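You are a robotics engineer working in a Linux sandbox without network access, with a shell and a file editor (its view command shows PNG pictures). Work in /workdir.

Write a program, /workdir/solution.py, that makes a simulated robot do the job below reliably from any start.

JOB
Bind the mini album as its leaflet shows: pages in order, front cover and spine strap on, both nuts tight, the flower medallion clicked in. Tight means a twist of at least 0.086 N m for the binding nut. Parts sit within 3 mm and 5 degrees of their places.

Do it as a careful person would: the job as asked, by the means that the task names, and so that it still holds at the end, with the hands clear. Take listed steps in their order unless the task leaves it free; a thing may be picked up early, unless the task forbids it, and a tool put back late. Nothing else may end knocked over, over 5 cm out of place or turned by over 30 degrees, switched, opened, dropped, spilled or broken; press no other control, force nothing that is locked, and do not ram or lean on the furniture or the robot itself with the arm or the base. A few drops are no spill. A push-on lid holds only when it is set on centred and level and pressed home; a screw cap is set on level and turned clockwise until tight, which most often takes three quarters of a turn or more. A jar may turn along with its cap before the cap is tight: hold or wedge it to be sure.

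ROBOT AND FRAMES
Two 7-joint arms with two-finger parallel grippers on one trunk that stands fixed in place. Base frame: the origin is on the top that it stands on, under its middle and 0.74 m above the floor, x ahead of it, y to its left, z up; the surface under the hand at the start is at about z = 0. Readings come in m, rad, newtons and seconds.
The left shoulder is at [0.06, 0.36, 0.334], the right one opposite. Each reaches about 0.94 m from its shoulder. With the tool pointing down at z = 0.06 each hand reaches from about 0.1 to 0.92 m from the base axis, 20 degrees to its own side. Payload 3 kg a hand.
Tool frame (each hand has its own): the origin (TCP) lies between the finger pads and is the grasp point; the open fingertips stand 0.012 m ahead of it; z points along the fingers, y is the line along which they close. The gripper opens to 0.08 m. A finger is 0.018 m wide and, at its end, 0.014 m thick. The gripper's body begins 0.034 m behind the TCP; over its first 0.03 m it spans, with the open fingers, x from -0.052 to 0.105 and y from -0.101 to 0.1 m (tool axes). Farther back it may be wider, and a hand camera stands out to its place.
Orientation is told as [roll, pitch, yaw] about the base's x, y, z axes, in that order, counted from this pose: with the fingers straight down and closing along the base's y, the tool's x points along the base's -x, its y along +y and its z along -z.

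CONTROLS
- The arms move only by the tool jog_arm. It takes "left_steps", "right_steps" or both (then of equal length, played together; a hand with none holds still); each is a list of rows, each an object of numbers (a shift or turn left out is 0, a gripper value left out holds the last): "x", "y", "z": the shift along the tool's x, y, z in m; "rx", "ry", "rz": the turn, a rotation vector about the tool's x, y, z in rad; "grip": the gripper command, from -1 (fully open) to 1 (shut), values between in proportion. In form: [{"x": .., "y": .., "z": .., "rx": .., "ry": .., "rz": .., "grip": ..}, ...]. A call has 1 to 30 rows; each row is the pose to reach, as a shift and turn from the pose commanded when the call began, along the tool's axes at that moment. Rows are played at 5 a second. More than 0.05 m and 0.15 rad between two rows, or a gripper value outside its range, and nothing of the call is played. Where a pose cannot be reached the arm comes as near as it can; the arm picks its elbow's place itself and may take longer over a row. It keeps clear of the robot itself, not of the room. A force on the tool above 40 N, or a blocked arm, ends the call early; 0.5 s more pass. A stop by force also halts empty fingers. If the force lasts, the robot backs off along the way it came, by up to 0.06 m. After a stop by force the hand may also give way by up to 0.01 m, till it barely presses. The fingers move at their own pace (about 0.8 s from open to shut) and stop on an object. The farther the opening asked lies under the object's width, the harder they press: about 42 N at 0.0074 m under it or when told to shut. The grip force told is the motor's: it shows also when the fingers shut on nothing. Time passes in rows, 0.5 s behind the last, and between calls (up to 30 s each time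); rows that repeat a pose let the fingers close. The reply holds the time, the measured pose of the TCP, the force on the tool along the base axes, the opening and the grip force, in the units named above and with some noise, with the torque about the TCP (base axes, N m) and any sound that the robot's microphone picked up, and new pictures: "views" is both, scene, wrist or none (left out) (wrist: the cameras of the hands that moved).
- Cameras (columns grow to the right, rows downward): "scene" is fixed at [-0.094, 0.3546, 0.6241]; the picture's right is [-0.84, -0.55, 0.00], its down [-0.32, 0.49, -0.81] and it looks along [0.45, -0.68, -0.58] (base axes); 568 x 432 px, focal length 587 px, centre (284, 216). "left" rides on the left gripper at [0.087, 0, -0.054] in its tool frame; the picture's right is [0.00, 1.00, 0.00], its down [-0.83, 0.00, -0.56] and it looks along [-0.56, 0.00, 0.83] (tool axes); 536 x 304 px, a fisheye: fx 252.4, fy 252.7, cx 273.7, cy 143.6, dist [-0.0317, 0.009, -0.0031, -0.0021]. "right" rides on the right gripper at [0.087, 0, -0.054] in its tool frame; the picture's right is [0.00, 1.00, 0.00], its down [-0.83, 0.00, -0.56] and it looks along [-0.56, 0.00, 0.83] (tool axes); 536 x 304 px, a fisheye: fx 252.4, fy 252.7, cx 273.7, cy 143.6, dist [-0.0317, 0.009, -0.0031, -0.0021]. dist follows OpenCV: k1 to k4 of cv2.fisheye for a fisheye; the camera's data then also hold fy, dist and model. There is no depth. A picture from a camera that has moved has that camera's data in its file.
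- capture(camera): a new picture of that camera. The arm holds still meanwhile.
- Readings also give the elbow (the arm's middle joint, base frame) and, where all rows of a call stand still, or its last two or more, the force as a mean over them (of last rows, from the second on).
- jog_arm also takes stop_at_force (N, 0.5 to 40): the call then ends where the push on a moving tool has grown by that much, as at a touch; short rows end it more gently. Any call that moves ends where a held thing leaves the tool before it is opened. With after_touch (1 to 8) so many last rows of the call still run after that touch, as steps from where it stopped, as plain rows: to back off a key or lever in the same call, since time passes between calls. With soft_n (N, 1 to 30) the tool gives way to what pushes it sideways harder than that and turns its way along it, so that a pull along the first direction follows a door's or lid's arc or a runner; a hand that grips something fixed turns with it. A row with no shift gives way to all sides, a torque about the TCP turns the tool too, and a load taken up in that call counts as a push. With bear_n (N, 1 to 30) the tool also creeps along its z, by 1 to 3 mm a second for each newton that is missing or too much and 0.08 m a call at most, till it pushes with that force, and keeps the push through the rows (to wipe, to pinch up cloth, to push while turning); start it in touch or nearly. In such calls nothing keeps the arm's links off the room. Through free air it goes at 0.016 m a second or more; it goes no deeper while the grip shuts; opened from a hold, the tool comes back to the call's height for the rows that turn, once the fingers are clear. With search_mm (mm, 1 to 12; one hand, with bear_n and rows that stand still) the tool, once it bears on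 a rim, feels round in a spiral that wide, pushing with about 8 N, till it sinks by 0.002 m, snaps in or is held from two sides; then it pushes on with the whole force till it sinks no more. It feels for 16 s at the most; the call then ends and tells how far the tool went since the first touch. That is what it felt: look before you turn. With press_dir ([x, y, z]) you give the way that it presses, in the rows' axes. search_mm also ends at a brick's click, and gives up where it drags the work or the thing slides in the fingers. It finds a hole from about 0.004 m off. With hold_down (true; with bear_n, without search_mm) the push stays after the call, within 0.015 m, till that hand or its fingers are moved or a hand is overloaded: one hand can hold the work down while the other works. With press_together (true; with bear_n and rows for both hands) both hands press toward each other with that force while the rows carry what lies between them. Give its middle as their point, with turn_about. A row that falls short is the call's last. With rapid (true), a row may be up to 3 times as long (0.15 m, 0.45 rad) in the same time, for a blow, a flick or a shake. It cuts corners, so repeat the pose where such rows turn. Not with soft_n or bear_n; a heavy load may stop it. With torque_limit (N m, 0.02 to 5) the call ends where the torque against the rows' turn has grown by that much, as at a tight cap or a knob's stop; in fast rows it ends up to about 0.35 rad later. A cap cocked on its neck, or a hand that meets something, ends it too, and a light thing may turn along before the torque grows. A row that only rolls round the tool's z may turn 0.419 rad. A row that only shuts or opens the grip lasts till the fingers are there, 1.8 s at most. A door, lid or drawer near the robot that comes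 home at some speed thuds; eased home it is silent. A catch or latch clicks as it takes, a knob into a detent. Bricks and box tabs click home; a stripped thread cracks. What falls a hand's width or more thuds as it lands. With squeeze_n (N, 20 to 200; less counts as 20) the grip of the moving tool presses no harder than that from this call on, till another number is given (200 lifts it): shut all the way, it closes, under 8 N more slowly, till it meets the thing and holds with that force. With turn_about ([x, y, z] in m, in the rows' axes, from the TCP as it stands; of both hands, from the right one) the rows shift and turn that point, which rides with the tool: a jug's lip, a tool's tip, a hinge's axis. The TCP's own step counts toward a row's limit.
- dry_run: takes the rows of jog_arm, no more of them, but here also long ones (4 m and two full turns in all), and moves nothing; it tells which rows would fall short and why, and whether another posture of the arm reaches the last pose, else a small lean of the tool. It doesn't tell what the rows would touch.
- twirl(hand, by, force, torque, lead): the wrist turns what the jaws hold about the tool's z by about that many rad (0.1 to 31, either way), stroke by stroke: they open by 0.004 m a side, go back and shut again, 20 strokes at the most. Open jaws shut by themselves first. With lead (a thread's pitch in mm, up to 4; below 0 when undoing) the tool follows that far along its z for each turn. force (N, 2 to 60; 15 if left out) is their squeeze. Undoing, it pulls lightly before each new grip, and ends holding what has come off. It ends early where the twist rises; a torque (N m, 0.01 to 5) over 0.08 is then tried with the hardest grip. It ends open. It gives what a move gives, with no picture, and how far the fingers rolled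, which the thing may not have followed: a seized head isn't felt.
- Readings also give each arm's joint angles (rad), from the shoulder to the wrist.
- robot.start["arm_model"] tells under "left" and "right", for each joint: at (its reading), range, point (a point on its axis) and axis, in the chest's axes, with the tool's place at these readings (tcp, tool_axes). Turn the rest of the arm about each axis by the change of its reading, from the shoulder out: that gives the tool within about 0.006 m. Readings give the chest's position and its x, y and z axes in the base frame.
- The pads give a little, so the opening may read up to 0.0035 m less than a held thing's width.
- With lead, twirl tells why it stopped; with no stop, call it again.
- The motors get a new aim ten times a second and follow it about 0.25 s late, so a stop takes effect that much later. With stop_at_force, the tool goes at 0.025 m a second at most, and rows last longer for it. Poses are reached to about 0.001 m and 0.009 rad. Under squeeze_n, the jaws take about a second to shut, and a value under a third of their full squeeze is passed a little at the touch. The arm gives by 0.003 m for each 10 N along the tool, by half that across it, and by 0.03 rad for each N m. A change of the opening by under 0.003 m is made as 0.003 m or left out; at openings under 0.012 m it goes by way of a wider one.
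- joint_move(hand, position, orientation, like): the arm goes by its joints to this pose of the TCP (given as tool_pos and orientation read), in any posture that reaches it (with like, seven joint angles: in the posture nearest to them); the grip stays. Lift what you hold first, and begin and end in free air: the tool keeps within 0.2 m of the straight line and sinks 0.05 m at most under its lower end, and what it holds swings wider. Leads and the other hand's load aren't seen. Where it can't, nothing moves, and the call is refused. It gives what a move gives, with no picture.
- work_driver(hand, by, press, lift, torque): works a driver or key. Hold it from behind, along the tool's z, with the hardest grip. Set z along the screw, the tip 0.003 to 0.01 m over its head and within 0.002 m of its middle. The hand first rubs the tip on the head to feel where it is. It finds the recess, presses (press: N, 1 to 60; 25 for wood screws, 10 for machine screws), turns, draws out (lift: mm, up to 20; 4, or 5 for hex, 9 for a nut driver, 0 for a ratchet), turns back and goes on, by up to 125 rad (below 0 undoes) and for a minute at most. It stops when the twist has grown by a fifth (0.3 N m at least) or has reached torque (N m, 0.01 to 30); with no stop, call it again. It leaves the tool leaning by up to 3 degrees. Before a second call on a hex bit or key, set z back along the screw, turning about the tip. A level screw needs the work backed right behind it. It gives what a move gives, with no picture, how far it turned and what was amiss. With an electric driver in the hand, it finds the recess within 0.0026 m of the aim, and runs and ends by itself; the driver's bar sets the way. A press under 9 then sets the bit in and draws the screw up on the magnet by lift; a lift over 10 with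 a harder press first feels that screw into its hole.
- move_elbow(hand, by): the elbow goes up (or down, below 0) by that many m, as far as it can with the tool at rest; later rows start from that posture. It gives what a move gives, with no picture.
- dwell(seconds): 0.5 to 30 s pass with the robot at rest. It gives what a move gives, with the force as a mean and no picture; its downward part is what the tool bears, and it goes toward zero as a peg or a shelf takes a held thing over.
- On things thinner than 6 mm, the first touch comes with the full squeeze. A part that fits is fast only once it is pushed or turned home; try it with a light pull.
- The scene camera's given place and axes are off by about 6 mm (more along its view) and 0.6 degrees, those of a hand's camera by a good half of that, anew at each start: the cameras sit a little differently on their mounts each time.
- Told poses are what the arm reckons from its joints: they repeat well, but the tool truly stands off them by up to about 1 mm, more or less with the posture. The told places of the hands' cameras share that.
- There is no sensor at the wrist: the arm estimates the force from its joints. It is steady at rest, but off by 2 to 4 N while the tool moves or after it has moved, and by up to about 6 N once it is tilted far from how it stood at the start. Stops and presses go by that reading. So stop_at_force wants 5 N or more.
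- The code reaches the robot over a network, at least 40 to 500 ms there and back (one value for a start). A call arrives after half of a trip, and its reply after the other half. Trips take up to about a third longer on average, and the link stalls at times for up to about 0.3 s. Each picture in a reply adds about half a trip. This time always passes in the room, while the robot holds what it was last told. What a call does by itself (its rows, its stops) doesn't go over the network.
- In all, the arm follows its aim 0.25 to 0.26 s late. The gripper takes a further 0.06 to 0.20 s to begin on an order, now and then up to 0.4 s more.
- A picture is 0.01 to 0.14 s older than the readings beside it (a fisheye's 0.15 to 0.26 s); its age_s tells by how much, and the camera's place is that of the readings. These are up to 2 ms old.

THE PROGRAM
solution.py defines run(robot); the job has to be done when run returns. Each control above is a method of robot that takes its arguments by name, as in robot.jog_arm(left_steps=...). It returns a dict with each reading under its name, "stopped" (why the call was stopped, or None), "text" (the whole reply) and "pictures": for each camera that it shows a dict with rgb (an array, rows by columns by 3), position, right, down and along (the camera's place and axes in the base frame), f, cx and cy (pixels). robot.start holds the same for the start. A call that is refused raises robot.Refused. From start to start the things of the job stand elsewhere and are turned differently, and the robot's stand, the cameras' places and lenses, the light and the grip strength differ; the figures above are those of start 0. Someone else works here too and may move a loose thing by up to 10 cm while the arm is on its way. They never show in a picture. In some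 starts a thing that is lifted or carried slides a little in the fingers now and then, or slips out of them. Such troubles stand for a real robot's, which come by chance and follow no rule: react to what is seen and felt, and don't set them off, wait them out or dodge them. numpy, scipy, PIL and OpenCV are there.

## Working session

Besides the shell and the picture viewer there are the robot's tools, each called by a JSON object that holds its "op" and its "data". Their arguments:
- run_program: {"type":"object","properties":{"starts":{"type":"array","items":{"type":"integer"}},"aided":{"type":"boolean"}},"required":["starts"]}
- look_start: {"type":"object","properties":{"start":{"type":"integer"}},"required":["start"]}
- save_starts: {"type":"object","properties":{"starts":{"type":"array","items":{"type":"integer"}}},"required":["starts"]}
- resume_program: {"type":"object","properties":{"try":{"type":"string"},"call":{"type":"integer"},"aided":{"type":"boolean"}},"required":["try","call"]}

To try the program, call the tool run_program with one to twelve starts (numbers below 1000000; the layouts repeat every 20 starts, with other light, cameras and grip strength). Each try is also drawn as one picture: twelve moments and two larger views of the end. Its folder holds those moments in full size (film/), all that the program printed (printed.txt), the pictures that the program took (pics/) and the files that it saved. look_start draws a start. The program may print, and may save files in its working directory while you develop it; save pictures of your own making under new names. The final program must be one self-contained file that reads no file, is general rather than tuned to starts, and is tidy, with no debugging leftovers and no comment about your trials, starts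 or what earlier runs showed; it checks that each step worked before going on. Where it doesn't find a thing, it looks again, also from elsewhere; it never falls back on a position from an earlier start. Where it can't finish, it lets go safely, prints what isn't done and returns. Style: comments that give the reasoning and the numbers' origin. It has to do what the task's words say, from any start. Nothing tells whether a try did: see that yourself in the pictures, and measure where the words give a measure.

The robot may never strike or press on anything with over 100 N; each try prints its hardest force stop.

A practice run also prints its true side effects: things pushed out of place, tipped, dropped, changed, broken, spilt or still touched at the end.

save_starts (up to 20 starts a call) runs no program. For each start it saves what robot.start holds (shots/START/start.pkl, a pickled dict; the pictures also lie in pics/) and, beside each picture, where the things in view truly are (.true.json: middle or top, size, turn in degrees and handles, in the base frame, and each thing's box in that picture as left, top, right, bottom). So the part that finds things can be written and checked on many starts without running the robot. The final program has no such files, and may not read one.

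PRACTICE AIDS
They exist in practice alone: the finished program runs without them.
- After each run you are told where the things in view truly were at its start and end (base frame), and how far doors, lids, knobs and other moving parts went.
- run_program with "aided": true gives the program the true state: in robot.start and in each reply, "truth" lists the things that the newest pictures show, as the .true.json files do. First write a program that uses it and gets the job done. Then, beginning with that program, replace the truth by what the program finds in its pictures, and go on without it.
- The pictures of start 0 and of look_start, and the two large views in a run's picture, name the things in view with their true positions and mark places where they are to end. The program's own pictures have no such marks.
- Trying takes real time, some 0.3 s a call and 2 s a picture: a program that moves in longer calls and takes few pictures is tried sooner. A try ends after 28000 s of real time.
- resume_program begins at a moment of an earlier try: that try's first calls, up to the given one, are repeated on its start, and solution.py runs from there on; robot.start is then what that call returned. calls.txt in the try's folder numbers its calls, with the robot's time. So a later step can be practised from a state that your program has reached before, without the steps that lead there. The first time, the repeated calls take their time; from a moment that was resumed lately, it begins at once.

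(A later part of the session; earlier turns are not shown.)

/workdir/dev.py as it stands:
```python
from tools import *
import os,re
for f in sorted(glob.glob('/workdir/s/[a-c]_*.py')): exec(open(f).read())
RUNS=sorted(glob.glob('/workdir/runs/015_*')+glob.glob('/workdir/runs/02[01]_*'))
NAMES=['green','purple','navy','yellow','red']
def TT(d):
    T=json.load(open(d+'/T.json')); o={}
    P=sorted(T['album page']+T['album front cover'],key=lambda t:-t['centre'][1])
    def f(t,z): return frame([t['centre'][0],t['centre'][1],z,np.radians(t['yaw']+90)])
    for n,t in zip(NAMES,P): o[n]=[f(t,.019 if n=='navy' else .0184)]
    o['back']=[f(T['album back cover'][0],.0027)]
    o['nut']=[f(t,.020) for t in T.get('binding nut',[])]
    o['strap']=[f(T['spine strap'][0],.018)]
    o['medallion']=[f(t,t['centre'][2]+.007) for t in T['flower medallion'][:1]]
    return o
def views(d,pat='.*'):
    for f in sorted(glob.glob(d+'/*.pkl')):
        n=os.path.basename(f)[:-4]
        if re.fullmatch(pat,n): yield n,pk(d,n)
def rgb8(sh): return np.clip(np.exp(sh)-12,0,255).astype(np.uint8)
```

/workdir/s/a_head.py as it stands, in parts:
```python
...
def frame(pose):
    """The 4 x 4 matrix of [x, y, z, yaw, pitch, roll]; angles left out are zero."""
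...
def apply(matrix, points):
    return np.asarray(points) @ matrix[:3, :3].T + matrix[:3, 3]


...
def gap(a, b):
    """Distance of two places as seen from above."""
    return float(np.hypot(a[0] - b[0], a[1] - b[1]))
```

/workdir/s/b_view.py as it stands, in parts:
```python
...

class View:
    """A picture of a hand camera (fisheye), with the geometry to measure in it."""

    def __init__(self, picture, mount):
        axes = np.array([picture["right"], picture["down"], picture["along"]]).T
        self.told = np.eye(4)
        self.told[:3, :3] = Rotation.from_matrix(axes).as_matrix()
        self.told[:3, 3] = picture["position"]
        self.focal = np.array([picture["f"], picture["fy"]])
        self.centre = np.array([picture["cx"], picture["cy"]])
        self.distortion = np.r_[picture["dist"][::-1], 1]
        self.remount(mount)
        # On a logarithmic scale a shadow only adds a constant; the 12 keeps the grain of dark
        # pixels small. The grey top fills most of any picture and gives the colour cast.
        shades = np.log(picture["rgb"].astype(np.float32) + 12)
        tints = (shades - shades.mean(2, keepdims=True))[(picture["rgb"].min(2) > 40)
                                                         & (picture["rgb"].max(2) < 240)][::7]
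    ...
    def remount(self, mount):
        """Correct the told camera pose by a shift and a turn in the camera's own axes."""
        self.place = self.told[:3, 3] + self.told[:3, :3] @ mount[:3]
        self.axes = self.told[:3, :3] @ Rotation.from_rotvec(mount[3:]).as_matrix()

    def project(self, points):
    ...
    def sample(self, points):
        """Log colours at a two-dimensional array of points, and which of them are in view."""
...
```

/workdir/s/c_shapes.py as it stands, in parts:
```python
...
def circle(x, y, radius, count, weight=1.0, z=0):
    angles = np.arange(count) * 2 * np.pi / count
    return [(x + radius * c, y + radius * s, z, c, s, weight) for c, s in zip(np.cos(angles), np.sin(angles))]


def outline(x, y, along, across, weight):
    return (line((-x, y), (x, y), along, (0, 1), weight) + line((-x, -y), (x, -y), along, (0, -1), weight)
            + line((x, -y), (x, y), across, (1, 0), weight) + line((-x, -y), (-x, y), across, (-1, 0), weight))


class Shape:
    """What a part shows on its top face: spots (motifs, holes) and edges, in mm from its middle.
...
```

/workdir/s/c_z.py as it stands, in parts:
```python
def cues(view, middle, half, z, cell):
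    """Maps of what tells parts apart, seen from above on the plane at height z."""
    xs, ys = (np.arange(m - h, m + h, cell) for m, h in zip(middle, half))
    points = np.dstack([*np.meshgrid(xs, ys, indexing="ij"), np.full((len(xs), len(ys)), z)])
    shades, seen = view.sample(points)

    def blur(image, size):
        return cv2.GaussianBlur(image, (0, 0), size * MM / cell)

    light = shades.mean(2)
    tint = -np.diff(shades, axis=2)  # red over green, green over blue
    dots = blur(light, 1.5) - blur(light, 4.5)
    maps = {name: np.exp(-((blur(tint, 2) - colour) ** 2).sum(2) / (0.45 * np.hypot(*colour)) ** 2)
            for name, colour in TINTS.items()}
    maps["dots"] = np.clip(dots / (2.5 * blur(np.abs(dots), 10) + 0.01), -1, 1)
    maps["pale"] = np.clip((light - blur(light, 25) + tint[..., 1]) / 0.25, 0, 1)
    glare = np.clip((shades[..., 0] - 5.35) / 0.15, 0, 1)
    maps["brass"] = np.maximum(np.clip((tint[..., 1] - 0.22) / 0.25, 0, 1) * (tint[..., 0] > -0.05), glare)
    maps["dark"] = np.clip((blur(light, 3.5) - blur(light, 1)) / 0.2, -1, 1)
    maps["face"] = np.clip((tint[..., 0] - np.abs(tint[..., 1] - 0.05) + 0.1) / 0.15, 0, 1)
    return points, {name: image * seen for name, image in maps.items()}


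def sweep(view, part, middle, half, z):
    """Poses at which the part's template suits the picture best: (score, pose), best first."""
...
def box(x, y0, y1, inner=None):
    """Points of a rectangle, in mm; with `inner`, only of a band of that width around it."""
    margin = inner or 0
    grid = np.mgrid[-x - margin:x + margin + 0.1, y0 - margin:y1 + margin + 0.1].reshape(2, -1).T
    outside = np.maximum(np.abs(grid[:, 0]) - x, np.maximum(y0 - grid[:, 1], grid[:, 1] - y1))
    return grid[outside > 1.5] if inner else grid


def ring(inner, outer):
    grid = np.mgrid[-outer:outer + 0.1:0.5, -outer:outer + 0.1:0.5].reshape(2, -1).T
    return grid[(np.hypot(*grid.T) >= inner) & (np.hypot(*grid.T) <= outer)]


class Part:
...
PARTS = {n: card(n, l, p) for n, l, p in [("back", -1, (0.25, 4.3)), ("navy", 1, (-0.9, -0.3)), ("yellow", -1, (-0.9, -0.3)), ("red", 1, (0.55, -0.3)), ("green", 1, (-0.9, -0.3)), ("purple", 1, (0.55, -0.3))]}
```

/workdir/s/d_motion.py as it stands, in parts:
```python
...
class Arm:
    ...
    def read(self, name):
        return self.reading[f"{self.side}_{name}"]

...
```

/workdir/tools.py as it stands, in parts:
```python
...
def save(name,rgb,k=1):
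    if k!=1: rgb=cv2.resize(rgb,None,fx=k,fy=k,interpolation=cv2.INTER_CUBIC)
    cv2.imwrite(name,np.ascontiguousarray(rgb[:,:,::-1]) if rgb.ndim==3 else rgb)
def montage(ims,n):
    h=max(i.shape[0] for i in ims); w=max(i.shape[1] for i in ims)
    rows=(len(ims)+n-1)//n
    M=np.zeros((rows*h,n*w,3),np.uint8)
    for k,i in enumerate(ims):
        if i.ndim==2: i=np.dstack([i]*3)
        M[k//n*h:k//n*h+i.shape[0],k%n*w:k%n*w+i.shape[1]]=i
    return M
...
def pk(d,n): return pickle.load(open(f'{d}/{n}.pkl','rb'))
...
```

View /workdir/v/a.png

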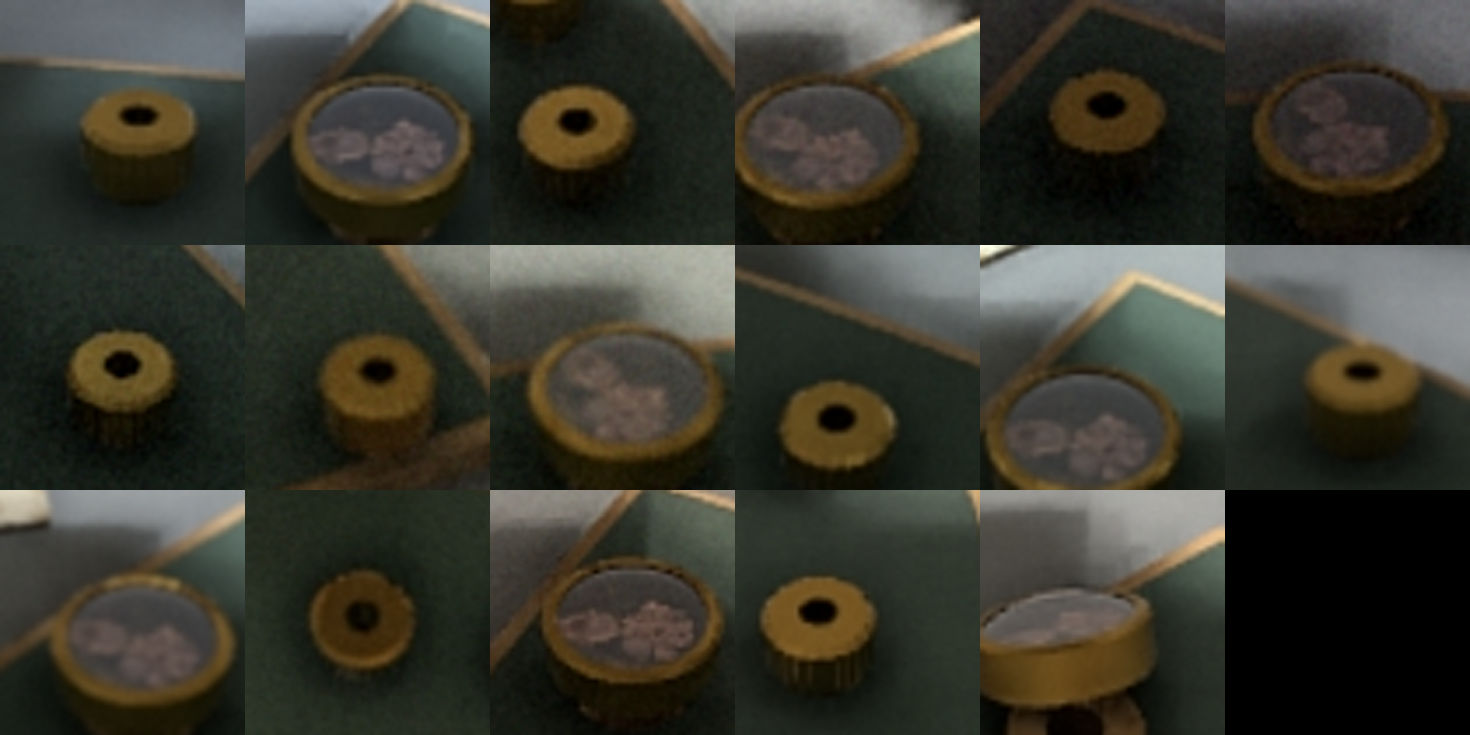

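```bash
cd /workdir && python - <<'E'
s=open('s/b_view.py').read()
s=s.replace('''class View:
    """A picture of a hand camera (fisheye), with the geometry to measure in it."""

    def __init__(self, picture, mount):
        axes = np.array([picture["right"], picture["down"], picture["along"]]).T
        self.told = np.eye(4)
        self.told[:3, :3] = Rotation.from_matrix(axes).as_matrix()
        self.told[:3, 3] = picture["position"]
''','''CAMERA = np.array([-0.087, 0, 0.054])  # its place on the hand, from the robot's data sheet


class View:
    """A picture of a hand camera (fisheye), with the geometry to measure in it."""

    def __init__(self, picture, hand_pose, mount):
        # The camera's place follows from the hand's reading, so that seeing and moving share
        # their errors.
        self.hand = frame(hand_pose)
        self.told = Rotation.from_matrix(np.array([picture["right"], picture["down"], picture["along"]]).T)
''')
s=s.replace('''        """Correct the told camera pose by a shift and a turn in the camera's own axes."""
        self.place = self.told[:3, 3] + self.told[:3, :3] @ mount[:3]
        self.axes = self.told[:3, :3] @ Rotation.from_rotvec(mount[3:]).as_matrix()
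''','''        """Correct the camera's nominal pose by a shift on the hand and a turn about its own axes."""
        self.place = apply(self.hand, CAMERA + mount[:3])
        self.axes = (self.told * Rotation.from_rotvec(mount[3:])).as_matrix()
''')
open('s/b_view.py','w').write(s)
s=open('s/c_z.py').read()
s+='''
def small(spots, edges, template, yaws, cell, least):
    part = Part()
    part.shape, part.template, part.yaws, part.cell, part.least = Shape(spots, edges), template, yaws, cell, least
    return part
PARTS["nut"] = small([(0, 0, 2.6, -1, 1)], circle(0, 0, 7.7, 12, 0.3, -1),
    [("brass", 0.7, ring(3.5, 7)), ("dark", 0.5, ring(0, 1.5)), ("brass", -0.8, ring(11, 14))], [0], 1, 0.3)
PARTS["medallion"] = small([], circle(0, 0, 11, 24, 1),
    [("brass", 0.8, ring(11.3, 12.8)), ("face", 0.4, ring(0, 9)), ("brass", -0.6, ring(0, 9)), ("brass", -0.6, ring(16, 19))], [0], 1, 0.3)
PARTS["strap"] = small([(x, 0, 3, -1, 1) for x in (-32, 32)], outline(45, 6.5, 8, 1, 0.3),
    [("brass", 0.8, box(43, -5, 5)), ("dark", 0.4, np.r_[ring(0, 1.5) + [32, 0], ring(0, 1.5) - [32, 0]]), ("brass", -0.8, box(45, -6.5, 6.5, 6))], np.radians(np.arange(-90, 90, 3)), 1, 0.3)
'''
open('s/c_z.py','w').write(s)
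s=open('dev.py').read()
s+='''
def V(p,m=np.zeros(6)): return View(p['pic'],p.get('meas',p.get('cmd')),m)
np.set_printoptions(precision=2,suppress=True,linewidth=170)
'''
open('dev.py','w').write(s)
E
cat > t10.py <<'E'
from dev import *
import sys,time
key=sys.argv[1]; part=PARTS[key]; z={'nut':.02,'strap':.018,'medallion':.027}[key]
for d in RUNS:
    T=TT(d)
    for n,p in views(d,'s[345]'):
        v=V(p); t=time.time()
        c=sweep(v,part,(.22,p['cmd'][1]),(.17,.22),z)
        o=''
        for s,P in c:
            e=min(gap(P[:2,3],Q[:2,3]) for Q in T[key]) if T[key] else 1
            o+=' %s%.2f'%('*' if e<.012 else '',s)
            if e>.012 and s>.5: o+='(%.2f,%.2f)'%tuple(P[:2,3])
        inside=[round(float(Q[1,3]-p['cmd'][1]),2) for Q in T[key] if abs(Q[1,3]-p['cmd'][1])<.2]
        if inside or (c and c[0][0]>.5): print(d[-2:],n,inside,o)
print(time.time()-t)
E
python t10.py nut
```

```text
33 s3 [0.1, 0.05]  *1.19 *1.11 0.81(0.34,-0.15) 0.72(0.17,-0.19) 0.71(0.13,-0.25)
33 s4 [-0.07, -0.12]  *1.18 *1.16 0.85(0.17,0.10) 0.83(0.23,0.07) 0.79(0.19,0.04)
33 s5 []  0.92(0.17,0.11) 0.85(0.23,0.08) 0.83(0.15,-0.15) 0.83(0.19,0.04) 0.72(0.22,0.01)
20 s3 [-0.11, -0.16]  *1.19 *1.19 0.84(0.23,-0.05) 0.84(0.18,-0.08) 0.73(0.19,-0.15)
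20 s4 []  0.91(0.18,-0.08) 0.85(0.23,-0.05) 0.76(0.19,-0.14) 0.73(0.22,-0.06) 0.71(0.16,-0.08)
20 s5 []  0.90(0.23,-0.05) 0.89(0.17,-0.07) 0.76(0.22,-0.05) 0.73(0.21,-0.06) 0.70(0.24,-0.02)
25 s3 [0.11, 0.08]  *1.15 *0.76 0.70(0.36,-0.23) 0.69(0.13,-0.23) 0.68(0.29,-0.26)
25 s4 [-0.06, -0.1]  *1.20 *1.18 0.84(0.10,0.09) 0.81(0.17,0.09) 0.75(0.29,-0.23)
25 s5 []  *0.96 0.87(0.12,0.09) 0.81(0.17,0.09) 0.78(0.14,0.04) 0.76(0.12,-0.15)
27 s3 [-0.02, 0.01]  *1.20 0.79(0.38,-0.22) 0.73(0.33,-0.22) 0.69(0.38,-0.28) 0.68(0.38,-0.25)
27 s4 [-0.19, -0.16]  *1.19 *1.17 0.90(0.19,0.09) 0.86(0.24,0.05) 0.79(0.21,0.07)
27 s5 []  0.68(0.27,0.27) 0.65(0.25,0.26) 0.64(0.24,0.27) 0.64(0.20,-0.10) 0.63(0.27,-0.10)
28 s3 [0.07, 0.04]  *1.16 *1.12 0.80(0.38,-0.24) 0.70(0.34,-0.24) 0.68(0.39,-0.26)
28 s4 [-0.1, -0.13]  *1.19 *1.19 0.87(0.33,-0.24) 0.87(0.23,0.09) 0.87(0.34,-0.26)
28 s5 []  0.83(0.17,0.09) 0.81(0.23,0.09) 0.72(0.18,0.09) 0.72(0.24,0.27) 0.69(0.15,0.03)
29 s3 [0.05, -0.03]  *1.19 *1.14 0.69(0.34,-0.20) 0.63(0.34,-0.22) 0.63(0.37,-0.20)
29 s4 [-0.12]  *1.16 *1.09 0.79(0.23,0.09) 0.79(0.19,0.11) 0.71(0.18,0.05)
29 s5 []  0.88(0.17,0.12) 0.86(0.23,0.09) 0.71(0.13,0.06) 0.67(0.26,0.26) 0.66(0.23,0.27)
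30 s3 [-0.02, -0.06]  *1.19 *1.13 0.73(0.27,-0.08) 0.72(0.23,-0.26) 0.71(0.24,-0.11)
30 s4 [-0.19]  *1.17 0.85(0.23,-0.03) 0.84(0.29,-0.01) 0.81(0.25,-0.03) 0.78(0.25,-0.03)
30 s5 []  0.90(0.29,-0.01) 0.90(0.23,-0.03) 0.77(0.27,-0.02) 0.75(0.29,0.21) 0.72(0.24,-0.03)
31 s3 [0.02, -0.02]  *1.18 *0.98 0.71(0.32,-0.18) 0.65(0.38,-0.18) 0.64(0.37,-0.23)
31 s4 [-0.15, -0.19]  *1.18 *1.15 0.84(0.14,0.08) 0.81(0.20,0.08) 0.71(0.17,0.08)
31 s5 []  0.82(0.20,0.09) 0.80(0.14,0.08) 0.72(0.24,0.27) 0.71(0.23,0.27) 0.69(0.26,0.26)
34 s3 []  0.88(0.22,-0.16) 0.88(0.38,-0.45) 0.87(0.27,-0.13) 0.80(0.24,-0.15) 0.80(0.38,-0.06)
34 s4 []  0.89(0.27,-0.12) 0.87(0.22,-0.15) 0.78(0.26,-0.13) 0.77(0.23,-0.15) 0.71(0.31,0.04)
34 s5 []  0.88(0.21,-0.15) 0.81(0.27,-0.12) 0.72(0.26,-0.13) 0.72(0.24,-0.14) 0.72(0.25,-0.13)
36 s3 [0.04, -0.01]  *1.20 *1.20 0.73(0.38,-0.25) 0.70(0.25,-0.28) 0.69(0.38,-0.26)
36 s4 [-0.13, -0.18]  *1.19 *1.17 0.89(0.21,0.05) 0.87(0.25,0.00) 0.80(0.28,0.05)
36 s5 []  0.96(0.25,0.00) 0.92(0.21,0.05) 0.87(0.28,0.05) 0.80(0.30,0.26) 0.77(0.21,-0.02)
0.0884242057800293
```

```bash
cd /workdir && python t10.py medallion; python t10.py strap
```

```text
33 s4 [0.15]  *0.56 0.51(0.34,-0.25) 0.42 0.41 0.40
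33 s5 [-0.01]  *0.60 0.47 0.47 0.43 0.36
20 s3 [0.17]  *0.69 0.43 0.41 0.40 0.40
20 s4 [-0.0]  *0.64 0.42 0.41 0.40 0.39
20 s5 [-0.16]  *0.74 0.60(0.37,0.07) 0.43 0.43 0.43
25 s3 []  0.51(0.28,-0.11) 0.49 0.46 0.45 0.44
25 s4 [0.14]  *0.71 0.44 0.43 0.43 0.43
25 s5 [-0.02]  *0.60 0.53(0.28,-0.02) 0.53(0.29,-0.10) 0.48 0.47
27 s4 [0.13]  *0.88 0.45 0.41 0.41 0.40
27 s5 [-0.03]  *0.52 0.43 0.41 0.38 0.38
28 s4 [0.14]  *0.82 0.43 0.43 0.41 0.41
28 s5 [-0.02]  *0.71 0.51(0.33,0.22) 0.43 0.38 0.38
29 s4 [0.16]  *0.73 0.45 0.44 0.44 0.43
29 s5 [0.0]  *0.44 0.43 0.42 0.39 0.37
30 s3 []  *0.70 0.47 0.46 0.45 0.44
30 s4 [0.03]  *0.97 0.44 0.43 0.43 0.43
30 s5 [-0.13]  *0.82 0.48 0.41 0.41 0.40
31 s4 [0.14]  *0.80 0.42 0.41 0.40 0.40
31 s5 [-0.02]  0.47 0.46 0.44 0.42 *0.41
34 s3 [0.09]  *0.88 0.45 0.45 0.44 0.41
34 s4 [-0.08]  *0.86 0.52(0.37,-0.03) 0.39 0.39 0.39
36 s4 [0.09]  *0.77 0.44 0.43 0.43 0.41
36 s5 [-0.07]  *0.63 0.42 0.42 0.42 0.41
0.06873154640197754
33 s3 []  0.67(0.35,-0.16) 0.67(0.19,-0.10) 0.60(0.35,-0.14) 0.58(0.35,-0.16) 0.58(0.35,-0.18)
33 s4 [0.19]  *0.98 0.82(0.22,0.08) 0.73(0.36,-0.15) 0.68(0.19,-0.09) 0.66(0.23,0.08)
33 s5 [0.03]  *0.90 0.77(0.19,-0.08) 0.68(0.22,0.09) 0.65(0.36,-0.15) 0.62(0.35,-0.12)
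20 s3 []  *0.92 0.78(0.19,-0.07) 0.68(0.23,-0.42) 0.67(0.26,-0.25) 0.60(0.18,-0.08)
20 s4 [0.04]  *0.98 0.72(0.26,-0.24) 0.72(0.22,-0.06) 0.70(0.19,-0.07) 0.55(0.23,-0.05)
20 s5 [-0.12]  *1.10 0.90(0.22,-0.05) 0.71(0.19,-0.07) 0.64(0.23,-0.05) *0.59
25 s3 []  0.70(0.32,-0.26) 0.68(0.33,-0.26) 0.66(0.33,-0.23) 0.64(0.32,-0.23) 0.61(0.31,-0.23)
25 s4 [0.19]  *0.98 0.82(0.15,0.09) 0.81(0.32,-0.26) 0.79(0.19,-0.04) 0.68(0.32,-0.23)
25 s5 [0.03]  0.86(0.15,0.09) 0.74(0.20,-0.03) 0.70(0.32,-0.13) *0.69 0.67(0.16,0.09)
27 s3 []  0.75(0.35,-0.22) 0.74(0.38,-0.25) 0.67(0.38,-0.23) 0.66(0.38,-0.23) 0.66(0.38,-0.21)
27 s4 [0.17]  *1.14 0.95(0.23,0.06) 0.75(0.20,0.08) 0.73(0.24,0.06) 0.64(0.19,0.09)
27 s5 [0.01]  0.60(0.32,0.24) 0.59(0.35,0.21) 0.58(0.34,0.24) 0.57(0.35,0.22) 0.55(0.33,0.20)
28 s3 []  0.77(0.35,-0.24) 0.65(0.14,-0.22) 0.62(0.38,-0.24) 0.62(0.15,-0.23) 0.62(0.36,-0.26)
28 s4 [0.19]  *1.06 0.87(0.22,0.09) 0.70(0.22,0.09) 0.70(0.19,0.09) 0.69(0.33,-0.27)
28 s5 [0.03]  *0.97 0.80(0.22,0.09) 0.70(0.24,-0.05) 0.59(0.34,0.23) 0.59(0.32,0.23)
29 s3 []  0.74(0.21,-0.11) 0.64(0.37,-0.23) 0.58(0.36,-0.21) 0.56(0.37,-0.19) 0.55(0.35,-0.23)
29 s4 []  *0.89 0.85(0.22,0.10) 0.70(0.22,0.09) 0.69(0.21,-0.10) *0.67
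29 s5 [0.05]  *0.86 0.69(0.21,-0.09) 0.65(0.22,0.10) 0.63(0.21,-0.10) 0.58(0.32,0.24)
30 s3 []  0.73(0.25,-0.15) 0.62(0.36,-0.26) 0.60(0.38,-0.24) 0.59(0.38,-0.27) 0.59(0.37,-0.25)
30 s4 [0.08]  *1.11 0.84(0.24,-0.03) *0.78 0.65(0.28,-0.01) 0.65(0.25,-0.02)
30 s5 [-0.08]  *1.10 *0.94 0.85(0.24,-0.03) 0.79(0.25,-0.15) 0.72(0.25,-0.14)
31 s3 []  0.68(0.38,-0.20) 0.68(0.35,-0.18) 0.66(0.35,-0.21) 0.63(0.35,-0.20) 0.61(0.33,-0.21)
31 s4 [0.18]  *0.99 0.71(0.34,-0.17) 0.69(0.18,0.08) 0.69(0.35,-0.20) 0.64(0.35,-0.18)
31 s5 [0.03]  *0.86 0.64(0.18,0.09) 0.62(0.20,-0.04) 0.57(0.34,0.23) 0.57(0.35,0.21)
34 s3 [0.13]  *1.12 0.89(0.23,-0.15) 0.70(0.26,-0.14) 0.66(0.22,-0.15) 0.63(0.27,-0.13)
34 s4 [-0.04]  *1.08 0.79(0.26,-0.13) 0.72(0.23,-0.15) *0.61 0.61(0.26,-0.13)
34 s5 [-0.2]  *1.06 0.80(0.26,-0.13) 0.67(0.23,-0.14) 0.67(0.26,-0.12) *0.63
36 s3 []  0.62(0.28,-0.09) 0.59(0.38,-0.26) 0.58(0.29,-0.24) 0.57(0.38,-0.23) 0.56(0.39,-0.29)
36 s4 [0.15]  *1.08 0.93(0.23,0.05) 0.84(0.26,0.05) 0.70(0.22,0.05) *0.64
36 s5 [-0.01]  *0.98 0.80(0.26,0.05) 0.79(0.23,0.05) 0.77(0.28,-0.08) 0.59(0.30,0.26)
0.6860382556915283
```

```bash
cd /workdir && cat > t11.py <<'E'
from dev import *
ims=[]
for d,n in [(27,'s5'),(31,'s5'),(29,'s5'),(25,'s5'),(33,'s4'),(36,'s5')]:
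    d=[r for r in RUNS if r.endswith(str(d))][0]; T=TT(d); v=V(pk(d,n))
    c=(T['strap'][0][:2,3]+T['medallion'][0][:2,3])/2
    pts,maps=cues(v,c,(.07,.07),.022,.001)
    row=[rgb8(v.sample(pts)[0])]+[np.clip(maps[k]*255,0,255).astype(np.uint8) for k in ('brass','face','dark')]
    ims+=[cv2.resize(r,None,fx=1.6,fy=1.6,interpolation=cv2.INTER_NEAREST) for r in row]
save('v/a.png',montage(ims,8))
E
python t11.py
```

```text
(no output)
```

View /workdir/v/a.png

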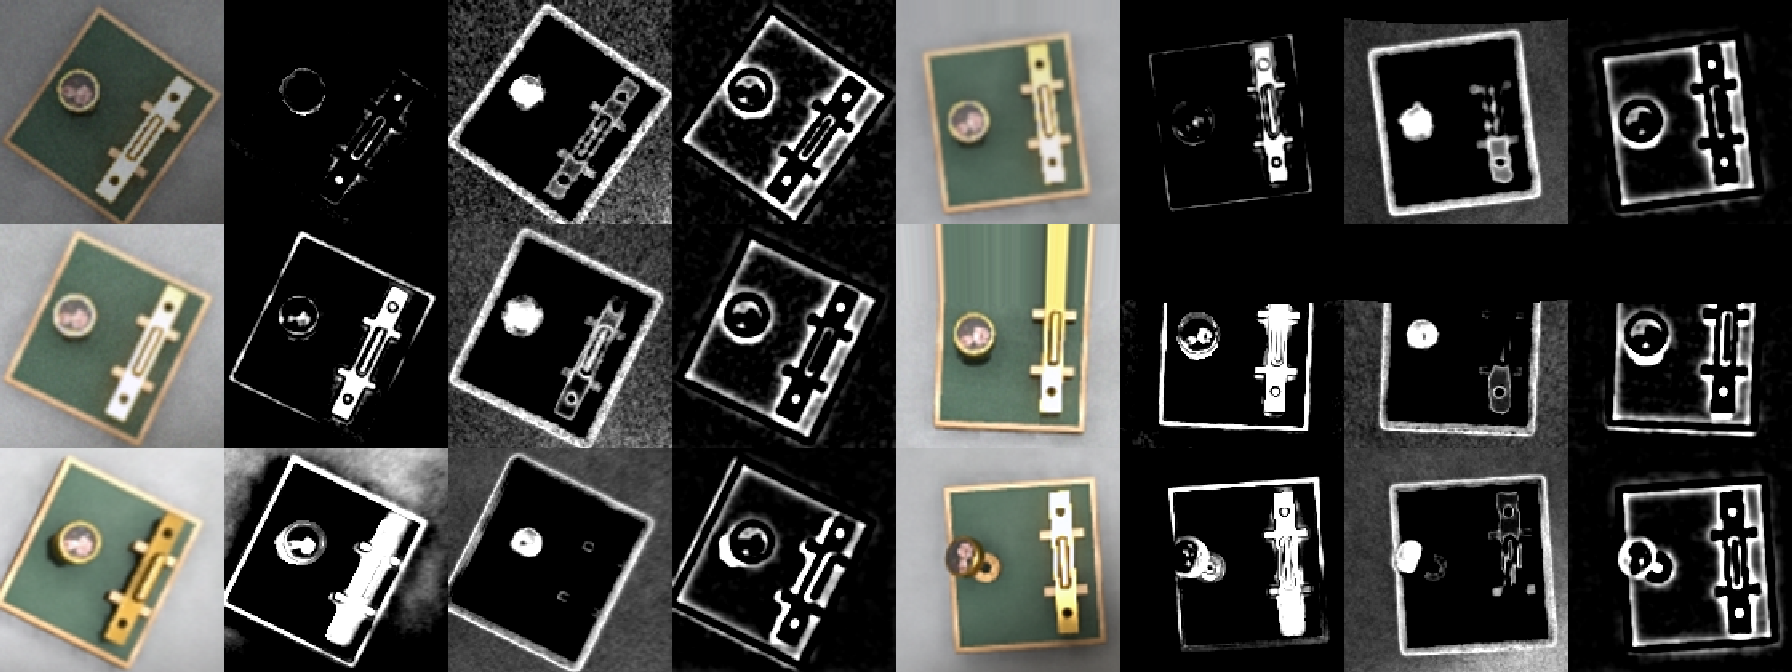

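```bash
cd /workdir && python - <<'E'
s=open('s/c_z.py').read()
s=s.replace('''    glare = np.clip((shades[..., 0] - 5.35) / 0.15, 0, 1)
''','''    glare = np.clip((light - blur(light, 12) - 0.1) / 0.15, 0, 1) * np.clip((0.2 - np.abs(tint[..., 0])) / 0.1, 0, 1)
''')
s=s.replace('''[("brass", 0.8, ring(11.3, 12.8)), ("face", 0.4, ring(0, 9)), ("brass", -0.6, ring(0, 9)), ("brass", -0.6, ring(16, 19))]''','''[("brass", 0.7, ring(11.3, 12.5)), ("face", 0.7, ring(0, 9)), ("face", -0.5, ring(11.5, 13)), ("brass", -0.6, ring(0, 9)), ("brass", -0.4, ring(16, 19))]''')
s=s.replace('''("dark", 0.4, np.r_[ring(0, 1.5) + [32, 0], ring(0, 1.5) - [32, 0]]), ("brass", -0.8, box(45, -6.5, 6.5, 6))''','''("dark", 0.5, np.r_[ring(0, 1.5) + [32, 0], ring(0, 1.5) - [32, 0]]), ("brass", -0.8, box(45, -6.5, 6.5, 6))''')
s=s.replace('''("brass", 0.8, box(43, -5, 5))''','''("brass", 0.7, box(43, -5, 5))''')
open('s/c_z.py','w').write(s)
E
sed -i 's/if e>.012 and s>.5: o/if e>.012 and s>.8: o/' t10.py; for k in medallion strap nut; do python t10.py $k | grep -v '\[\]'; done
```

```text
33 s4 [0.15]  *1.00 0.48 0.45 0.43 0.38
33 s5 [-0.01]  *0.89 0.45 0.40 0.39 0.39
20 s3 [0.17]  *1.04 0.42 0.40 0.37 0.37
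20 s4 [-0.0]  *1.02 0.46 0.37 0.36 0.35
20 s5 [-0.16]  *0.94 0.50 0.48 0.47 0.45
25 s4 [0.14]  *1.04 0.49 0.48 0.47 0.43
25 s5 [-0.02]  *1.05 0.42 0.41 0.40 0.38
27 s4 [0.13]  *1.17 0.43 0.40 0.39 0.39
27 s5 [-0.03]  *1.14 0.41 0.39 0.39 0.35
28 s4 [0.14]  *1.01 0.48 0.45 0.41 0.40
28 s5 [-0.02]  *1.02 0.38 0.37 0.35 0.35
29 s4 [0.16]  *0.96 0.45 0.43 0.40 0.36
29 s5 [0.0]  *0.97 0.43 0.42 0.38 0.38
30 s4 [0.03]  *1.00 0.46 0.44 0.40 0.40
30 s5 [-0.13]  *0.96 0.54 0.45 0.42 0.42
31 s4 [0.14]  *1.08 0.39 0.38 0.38 0.37
31 s5 [-0.02]  *0.99 0.44 0.39 0.39 0.38
34 s3 [0.09]  *1.11 0.43 0.42 0.41 0.39
34 s4 [-0.08]  *1.06 0.46 0.44 0.44 0.44
36 s4 [0.09]  *0.92 0.43 0.42 0.40 0.39
36 s5 [-0.07]  *0.86 0.47 0.42 0.40 0.37
0.07571530342102051
33 s4 [0.19]  *0.98 0.82(0.22,0.08) 0.70 0.69 0.64
33 s5 [0.03]  *0.95 0.68 0.67 0.65 0.64
20 s4 [0.04]  *1.02 0.72 0.69 0.68 0.68
20 s5 [-0.12]  *1.09 0.91(0.22,-0.05) 0.67 0.67 0.67
25 s4 [0.19]  0.97(0.33,-0.30) *0.95 0.81(0.15,0.09) 0.76 0.70
25 s5 [0.03]  0.97(0.32,-0.13) 0.88(0.15,0.09) 0.68 *0.67 0.66
27 s4 [0.17]  *1.06 0.91(0.23,0.06) 0.71 0.69 0.68
27 s5 [0.01]  *0.97 0.79 0.67 0.65 0.65
28 s4 [0.19]  *1.02 0.85(0.22,0.09) 0.76 0.70 0.69
28 s5 [0.03]  *1.02 0.85(0.22,0.09) 0.68 0.68 0.66
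29 s5 [0.05]  *0.96 0.73 0.64 0.63 0.62
30 s4 [0.08]  *1.10 0.84(0.24,-0.03) 0.70 *0.69 0.67
30 s5 [-0.08]  *1.08 *0.93 0.83(0.24,-0.03) 0.70 0.62
31 s4 [0.18]  *0.94 0.70 0.70 0.70 0.66
31 s5 [0.03]  *0.99 0.75 0.65 0.62 0.61
34 s3 [0.13]  *1.07 0.86(0.23,-0.15) 0.74 0.70 0.69
34 s4 [-0.04]  *1.07 0.81(0.38,-0.18) 0.77 0.74 0.74
34 s5 [-0.2]  *1.02 0.77 0.72 0.71 0.71
36 s4 [0.15]  *1.05 0.91(0.23,0.05) 0.81(0.26,0.05) 0.65 *0.65
36 s5 [-0.01]  *0.99 0.80(0.23,0.05) 0.80(0.26,0.05) 0.69 0.64
0.7381587028503418
33 s3 [0.1, 0.05]  *1.19 *1.14 0.74 0.70 0.70
33 s4 [-0.07, -0.12]  *1.18 *1.17 0.86(0.17,0.10) 0.83(0.23,0.07) 0.77
20 s3 [-0.11, -0.16]  *1.19 *1.16 0.83(0.23,-0.05) 0.83(0.18,-0.08) 0.68
25 s3 [0.11, 0.08]  *1.15 *0.76 0.70 0.69 0.68
25 s4 [-0.06, -0.1]  *1.20 *1.18 0.84(0.30,-0.30) 0.83(0.36,-0.30) 0.83(0.10,0.09)
27 s3 [-0.02, 0.01]  *1.20 *1.13 0.73 0.71 0.71
27 s4 [-0.19, -0.16]  *1.17 *1.10 0.89(0.19,0.09) 0.86(0.24,0.05) 0.83(0.33,-0.29)
28 s3 [0.07, 0.04]  *1.20 *1.18 0.71 0.69 0.68
28 s4 [-0.1, -0.13]  *1.19 *1.19 0.86(0.23,0.09) 0.83(0.17,0.09) 0.82(0.35,-0.31)
29 s3 [0.05, -0.03]  *1.18 *1.16 0.68 0.68 0.63
29 s4 [-0.12]  *1.16 *0.84 0.79 0.75 0.68
30 s3 [-0.02, -0.06]  *1.19 *1.18 0.74 0.69 0.67
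30 s4 [-0.19]  *1.17 0.91(0.23,-0.04) 0.84(0.29,-0.01) 0.80(0.37,-0.31) 0.77
31 s3 [0.02, -0.02]  *1.19 *1.17 0.69 0.66 0.65
31 s4 [-0.15, -0.19]  *1.17 *1.15 0.84(0.14,0.08) 0.80(0.20,0.08) 0.74
36 s3 [0.04, -0.01]  *1.20 *1.20 0.72 0.69 0.68
36 s4 [-0.13, -0.18]  *1.19 *1.17 0.88(0.21,0.05) 0.84(0.25,0.00) 0.81(0.28,0.05)
0.10135340690612793
```

```bash
cd /workdir && ls runs; cat src/e4.py; cat src/r1.py src/r2.py; for r in 011 012 013; do echo == $r; tail -n 40 runs/${r}_start18/printed.txt | cut -c1-200; done
```

```text
002_start1
003_start16
005_start18
006_start18
007_start18
008_start18
009_start18
010_start18
011_start18
012_start18
013_start18
014_start18
015_start12
015_start14
015_start15
015_start19
016_start0
017_start0
018_start14
019_start20
019_start25
019_start27
019_start28
019_start30
019_start31
019_start33
019_start36
020_start33
021_start20
021_start25
021_start27
021_start28
021_start29
021_start30
021_start31
021_start34
021_start36
022_start30
def run(robot):
    st=dict(robot.start); R=Arm(robot,'right',st); L=Arm(robot,'left',st)
    def tr(): return [(t['centre'],t['tilt'],t['foot_top_z']) for t in st['truth'] if t['name'] in('flower medallion',)]
    h=np.array([0.2200,-0.1013]); by=np.radians(-26); L.cp=np.array([0.2195,-0.1017,0.05]); L.cR=down(by-np.pi/2)
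    L.go(np.r_[h,0.046],grip=gripval(0.004),hold=4,say=False); L.cap('p0')
    for z in np.arange(0.041,0.026,-0.0015):
        rep=L.go(np.r_[h,z],say=False); print(round(z,4),L.p[2],L.F[2],tr(),[l for l in rep['text'].split('\n') if not l.startswith(('left','right','chest','time','stops'))])
        if L.F[2]>31: break
    L.go(np.r_[h,0.05],grip=gripval(0.04)); L.cap('p1')
    L.go(np.r_[h,0.03],step=0.005); L.grip(0,1,squeeze_n=20)
    for z in [0.031,0.032,0.033]: L.go(np.r_[h,z]); print([(t['centre'],t['tilt']) for t in st['truth'] if t['name'] in('flower medallion','album back cover')])
    L.go(np.r_[h,0.03]); L.grip(0.04,1); L.go(np.r_[h,0.05]); L.cap('p2')
def run(robot):
    st=dict(robot.start); R=Arm(robot,'right',st); L=Arm(robot,'left',st)
    for A in (R,L): A.ch=Chain(st['arm_model'][A.side],np.array(st['chest position']))
    q=R.cmd.copy(); q[2]=0.55; R.go(q,[0.36,-0.36,0.55,0,0,0])
    q=L.cmd.copy(); q[2]=0.36; L.go(q,[0.4,0.2,0.4,0,0,0],[0.36,0.36,0.5,0,0,0])
    out=open('reach.txt','w')
    def test(A,p,yaw,pitch):
        q=A.wrap(np.r_[p,yaw,pitch,0]); j=A.ch.ik(q[:3],tool_R(q[3:]),q[3])
        if j is None: return 'x'
        m=np.minimum(j-A.ch.lim[:,0],A.ch.lim[:,1]-j)
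        if m[6]<0.25: return '7'
        if m[3]<0.03 or j[3]<0.4: return '4'
        if m.min()<0.03: return 'j'
        a=np.r_[0.36,A.base[1]*0.4,0.25,A.cmd[3:]]; b=q.copy(); b[2]=0.14; c=(a+b)/2; c[:2]=[max(c[0],0.3),b[1]*0.7+0.3*a[1]]; c[3:]=b[3:]
        t=robot.dry_run(**{A.side+'_steps':[A.row(x) for x in A.split([a,c,b,q],1,1.2)]})['text']
        return 'O' if 'fall short' not in t else 'b' if 'body' in t else 'a' if 'other arm' in t else '?'
    Y=np.radians(np.arange(-180,180,30))
    for k,g in G.items():
        items=[('nut',n,(0,0.3,0.55)) for n in sorted(g['binding nut'],key=lambda n:n[1])[:2 if k in(0,14,19) else 1]]+[('alb',n,(0,)) for n in g['album back cover']]+[('str',n,(0,)) for n in g['spine strap']]
        for nm,n,PP in items:
            print(k,nm,'%.2f %.2f'%(n[0],n[1]),(n[3]+90+180)%360-180,*[A.side[0]+':'+' '.join(''.join(test(A,np.r_[n[:2],0.024],y,p) for y in Y) for p in PP) for A in (L,)],file=out,flush=True)
def run(robot):
    st=dict(robot.start); R=Arm(robot,'right',st); L=Arm(robot,'left',st)
    for A in (R,L): A.ch=Chain(st['arm_model'][A.side],np.array(st['chest position']))
    q=R.cmd.copy(); q[2]=0.5; R.go(q,[0.42,-0.36,0.5,0,0,0])
    q=L.cmd.copy(); q[2]=0.36; L.go(q,[0.4,0.2,0.4,0,0,0],[0.42,0.36,0.45,0,0,0])
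    out=open('reach.txt','w')
    def test(A,p,yaw,pitch):
        q=A.wrap(np.r_[p,yaw,pitch,0])
        a=np.r_[0.38,A.base[1]*0.4,0.25,A.cmd[3:]]; b=q.copy(); b[2]=0.1; c=(a+b)/2; c[:2]=[max(c[0],0.33),b[1]*0.7+0.3*a[1]]; c[3:]=b[3:]
        t=robot.dry_run(**{A.side+'_steps':[A.row(x) for x in A.split([a,c,b,q],1,1.2)]})['text']
        log(A.side,np.round(q,2),t)
        return 'O' if 'fall short' not in t else 'p' if 'another posture' in t else '.'
    Y=np.radians(np.arange(-180,180,30))
    NN=[(.225,-.431),(.224,-.385),(.21,-.28),(.12,-.22),(.10,-.20),(.19,-.28),(.24,-.33),(.11,-.23),(.20,-.305),(.23,-.324)]
    for n in NN+[(.22,-.51)]:
        print('R',n,' '.join(''.join(test(R,np.r_[n,0.024],y,p) for y in Y) for p in (-0.25,0,0.3,0.55)),file=out,flush=True)
    for az in (0,0.6,-0.3):
        R.go([0.06+0.36*np.cos(az),-0.36+0.36*np.sin(az),0.6,0,0,0]); print('park',az,st['right_joint angles'],file=out)
        for n in NN[1:]:
            print('L',n,' '.join(''.join(test(L,np.r_[n,0.024],y,p) for y in Y) for p in (-0.25,0,0.4)),file=out,flush=True)
== 011
l [ 0.2608 -0.0898  0.0388] e [-0.3 -0.2  0.1] [3. 3. 1.] F [1.4 1.  2. ] None 214.8
l [ 0.2608 -0.0898  0.0325] e [-0.2 -0.4  0.3] [3. 3. 1.] F [1.2 0.3 1.8] None 216.0
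[ 0.9  1.9 17.5] [ 0.2616 -0.0913  0.0322] 34.2 0.0151 [(0.01, np.float64(0.302), -99.0, 7.0), (-0.08, np.float64(0.1), -100.0, -5.0), (-0.01, np.float64(-0.096), -100.0, -16.0), (-0.08, np.float64(-0
[-0.2 -1.5 14.1] [ 0.2615 -0.0914  0.0318] 34.6 0.0151 [(-0.04, np.float64(0.302), -100.0, -50.0), (0.04, np.float64(0.101), -100.0, -61.0), (0.08, np.float64(-0.098), -100.0, -73.0), (-0.12, np.float
[-1.  -0.3 16.5] [ 0.2616 -0.0914  0.0319] 33.8 0.0149 [(-0.12, np.float64(0.304), -101.0, -106.0), (-0.07, np.float64(0.098), -101.0, -118.0), (-0.15, np.float64(-0.1), -101.0, -129.0), (-0.12, np.fl
[-0.2 -1.  14. ] [ 0.2614 -0.0917  0.0316] 33.9 0.0149 [(-0.06, np.float64(0.302), -101.0, -161.0), (0.03, np.float64(0.1), -101.0, -172.0), (-0.07, np.float64(-0.101), -101.0, 177.0), (-0.06, np.floa
[-1.7  5.9 19.6] [ 0.2608 -0.0899  0.032 ] 33.6 0.0149 [(-0.06, np.float64(0.3), -101.0, 143.0), (-0.05, np.float64(0.099), -101.0, 131.0), (-0.06, np.float64(-0.098), -101.0, 120.0), (-0.16, np.float
[ 0.3  1.2 10.5] [ 0.2613 -0.0904  0.0306] 34.1 0.0151 [(0.05, np.float64(0.302), -101.0, 86.0), (0.14, np.float64(0.103), -101.0, 75.0), (0.06, np.float64(-0.098), -102.0, 66.0), (-0.03, np.float64(-
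== 012
0.03 free turned 0.031 Mz -0.14 -0.11 Fz 3.1 2.6 [-101.0, 98.0] [-101.0, 98.0] stopped in row 2 (left hand): the torque grew by the amount asked; the commanded pose is now the measured one []
0.06 free turned 0.545 Mz 0.12 -0.11 Fz 2.0 0.7 [-101.0, 98.0] [-101.0, 98.0]  []
0.1 free turned 0.55 Mz 0.04 -0.01 Fz 0.9 1.4 [-101.0, 98.0] [-101.0, 98.0]  []
0.06 0.006 turned 0.002 Mz -0.08 0.03 Fz 15.9 0.8 [-101.0, 98.0] [-98.0, 97.0] stopped in row 2 (left hand): the torque grew by the amount asked; the commanded pose is now the measured one []
0.06 0.007 turned 0.104 Mz -0.05 0.06 Fz 20.4 3.4 [-98.0, 97.0] [-97.0, 91.0] stopped in row 3 (left hand): the torque grew by the amount asked; the commanded pose is now the measured one []
0.1 0.007 turned 0.08 Mz -0.1 0.05 Fz 21.4 1.4 [-97.0, 91.0] [-97.0, 90.0] stopped in row 3 (left hand): the torque grew by the amount asked; the commanded pose is now the measured one []
0.14 0.007 turned 0.52 Mz 0.07 -0.08 Fz 19.8 2.3 [-96.0, 90.0] [-96.0, 72.0] stopped in row 11 (left hand): the torque grew by the amount asked; the commanded pose is now the measured one []
0.18 0.007 turned 0.544 Mz -0.01 0.03 Fz 17.8 12.6 [-96.0, 72.0] [-101.0, 67.0]  []
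0.24 0.007 turned 0.544 Mz 0.02 0.08 Fz 20.0 11.4 [-101.0, 67.0] [-106.0, 61.0]  []
0.3 0.007 turned 0.539 Mz 0.08 0.22 Fz 20.4 11.9 [-106.0, 60.0] [-110.0, 56.0]  []
0.4 0.007 turned 0.544 Mz -0.07 -0.05 Fz 20.6 11.9 [-112.0, 54.0] [-115.0, 50.0]  []
== 013
l [0.197 0.025 0.08 ] e [ 0.2 -0.2  0.6] [-3. -4. -4.] F [-0.2  1.1  1.5] None 405.6
l [0.197 0.025 0.045] e [ 0.5 -0.5  0.3] [-1. -3. -2.] F [-1.4 -0.3  1.7] None 407.1
l [0.197  0.025  0.0335] e [ 0.5 -0.4  0.1] [-1. -2. -2.] F [-1.   0.3  1. ] None 409.2
 grip 0 0.0244 27.8 None
l [0.197 0.025 0.07 ] e [ 0.6 -0.2  0.5] [-1. -2.  0.] F [-1.3  0.3  1.6] None 412.6
[([0.223, -0.095, 0.012], -116.0, 0, [0.0, 0.024]), ([0.198, 0.025, 0.057], -73.0, 0, [0.05, 0.063])]
l [ 0.2195 -0.1017  0.07  ] e [0.2 0.2 0. ] [ 1. -4. -3.] F [0.1 0.  1.6] None 415.5
l [ 0.2195 -0.1017  0.042 ] e [ 0.3 -0.4  0. ] [ 2. -4. -1.] F [-0.7  0.2  1.9] None 416.7
l [ 0.2195 -0.1017  0.036 ] e [ 0.3 -0.6  0.2] [ 2. -4. -1.] F [0.1 0.  1.5] None 418.4
   ([0.22, -0.102, 0.022], -116.0, 0, [0.016, 0.029]) []
l [ 0.2195 -0.1017  0.035 ] e [ 0.4 -0.3  0. ] [ 2. -4. -1.] F [-0.1  0.2  1.3] None 419.6
   ([0.22, -0.102, 0.021], -116.0, 0, [0.015, 0.028]) []
l [ 0.2195 -0.1017  0.034 ] e [ 0.4 -0.4  0.7] [ 2. -4. -1.] F [ 0.  -0.1  2.8] None 420.8
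   ([0.221, -0.102, 0.021], -116.0, 0, [0.014, 0.028]) []
l [ 0.2195 -0.1017  0.033 ] e [ 0.5 -0.6  1.6] [ 0. -4. -1.] F [0.  0.8 7.1] None 422.0
   ([0.221, -0.102, 0.021], -116.0, 0, [0.014, 0.028]) []
l [ 0.2195 -0.1017  0.032 ] e [ 0.3 -0.8  2.6] [-0. -5. -1.] F [1.  0.3 9.3] None 423.2
   ([0.22, -0.102, 0.021], -116.0, 0, [0.014, 0.028]) []
l [ 0.2195 -0.1017  0.031 ] e [ 0.2 -0.7  3.6] [-0. -5. -1.] F [0.7 0.4 9.3] None 424.4
   ([0.22, -0.102, 0.021], -116.0, 0, [0.014, 0.028]) []
l [ 0.2195 -0.1017  0.03  ] e [ 0.7 -0.9  4.7] [-0. -5. -1.] F [ 0.8  2.4 14.9] None 425.6
   ([0.22, -0.102, 0.021], -116.0, 0, [0.014, 0.028]) []
l [ 0.2195 -0.1017  0.029 ] e [ 0.7 -0.9  5.7] [-0. -5. -1.] F [ 0.7  2.3 14.8] None 426.8
   ([0.22, -0.102, 0.021], -116.0, 0, [0.014, 0.028]) []
l [ 0.2195 -0.1017  0.028 ] e [ 0.4 -1.1  5.5] [-0. -5. -1.] F [ 0.3  2.2 15.7] None 428.0
   ([0.221, -0.102, 0.021], -115.0, 0, [0.014, 0.028]) []
l [ 0.2195 -0.1017  0.027 ] e [ 0.3 -1.3  5.3] [-0. -5. -1.] F [ 0.   1.5 14.8] None 429.2
   ([0.221, -0.102, 0.021], -115.0, 0, [0.014, 0.028]) []
l [ 0.2195 -0.1017  0.026 ] e [ 0.8 -0.9  5. ] [-0. -5. -1.] F [-1.2  0.3 15. ] None 430.4
   ([0.221, -0.102, 0.021], -115.0, 0, [0.014, 0.028]) []
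l [ 0.2195 -0.1017  0.025 ] e [ 0.7 -1.   5.9] [-0. -5. -1.] F [-0.8  2.4 17.9] None 431.6
   ([0.221, -0.102, 0.021], -115.0, 0, [0.014, 0.028]) []
l [ 0.2195 -0.1017  0.024 ] e [ 0.8 -1.   6.8] [-1. -7. -1.] F [-1.9  1.7 20.4] None 432.9
   ([0.221, -0.102, 0.021], -115.0, 0, [0.014, 0.028]) []
l [ 0.2195 -0.1017  0.03  ] e [ 0.1 -0.5  1.4] [ 2. -4. -0.] F [0.2 0.3 5. ] None 434.1
l [ 0.2195 -0.1017  0.032 ] e [ 0.2 -0.2  0. ] [ 2. -4. -1.] F [-0.3  0.1  1. ] None 435.3
[([0.224, -0.095, 0.012], -115.0, 0, [0.0, 0.024]), ([0.22, -0.101, 0.022], -115.0, 0, [0.015, 0.028])]
 grip 0.04 0.0401 0.1 None
l [ 0.2195 -0.1017  0.05  ] e [ 0.4 -0.4  0.2] [ 2. -4. -1.] F [0.4 0.8 1.7] None 437.7
[([0.224, -0.095, 0.012], -115.0, 0, [0.0, 0.024]), ([0.22, -0.101, 0.021], -115.0, 0, [0.014, 0.028])]
```

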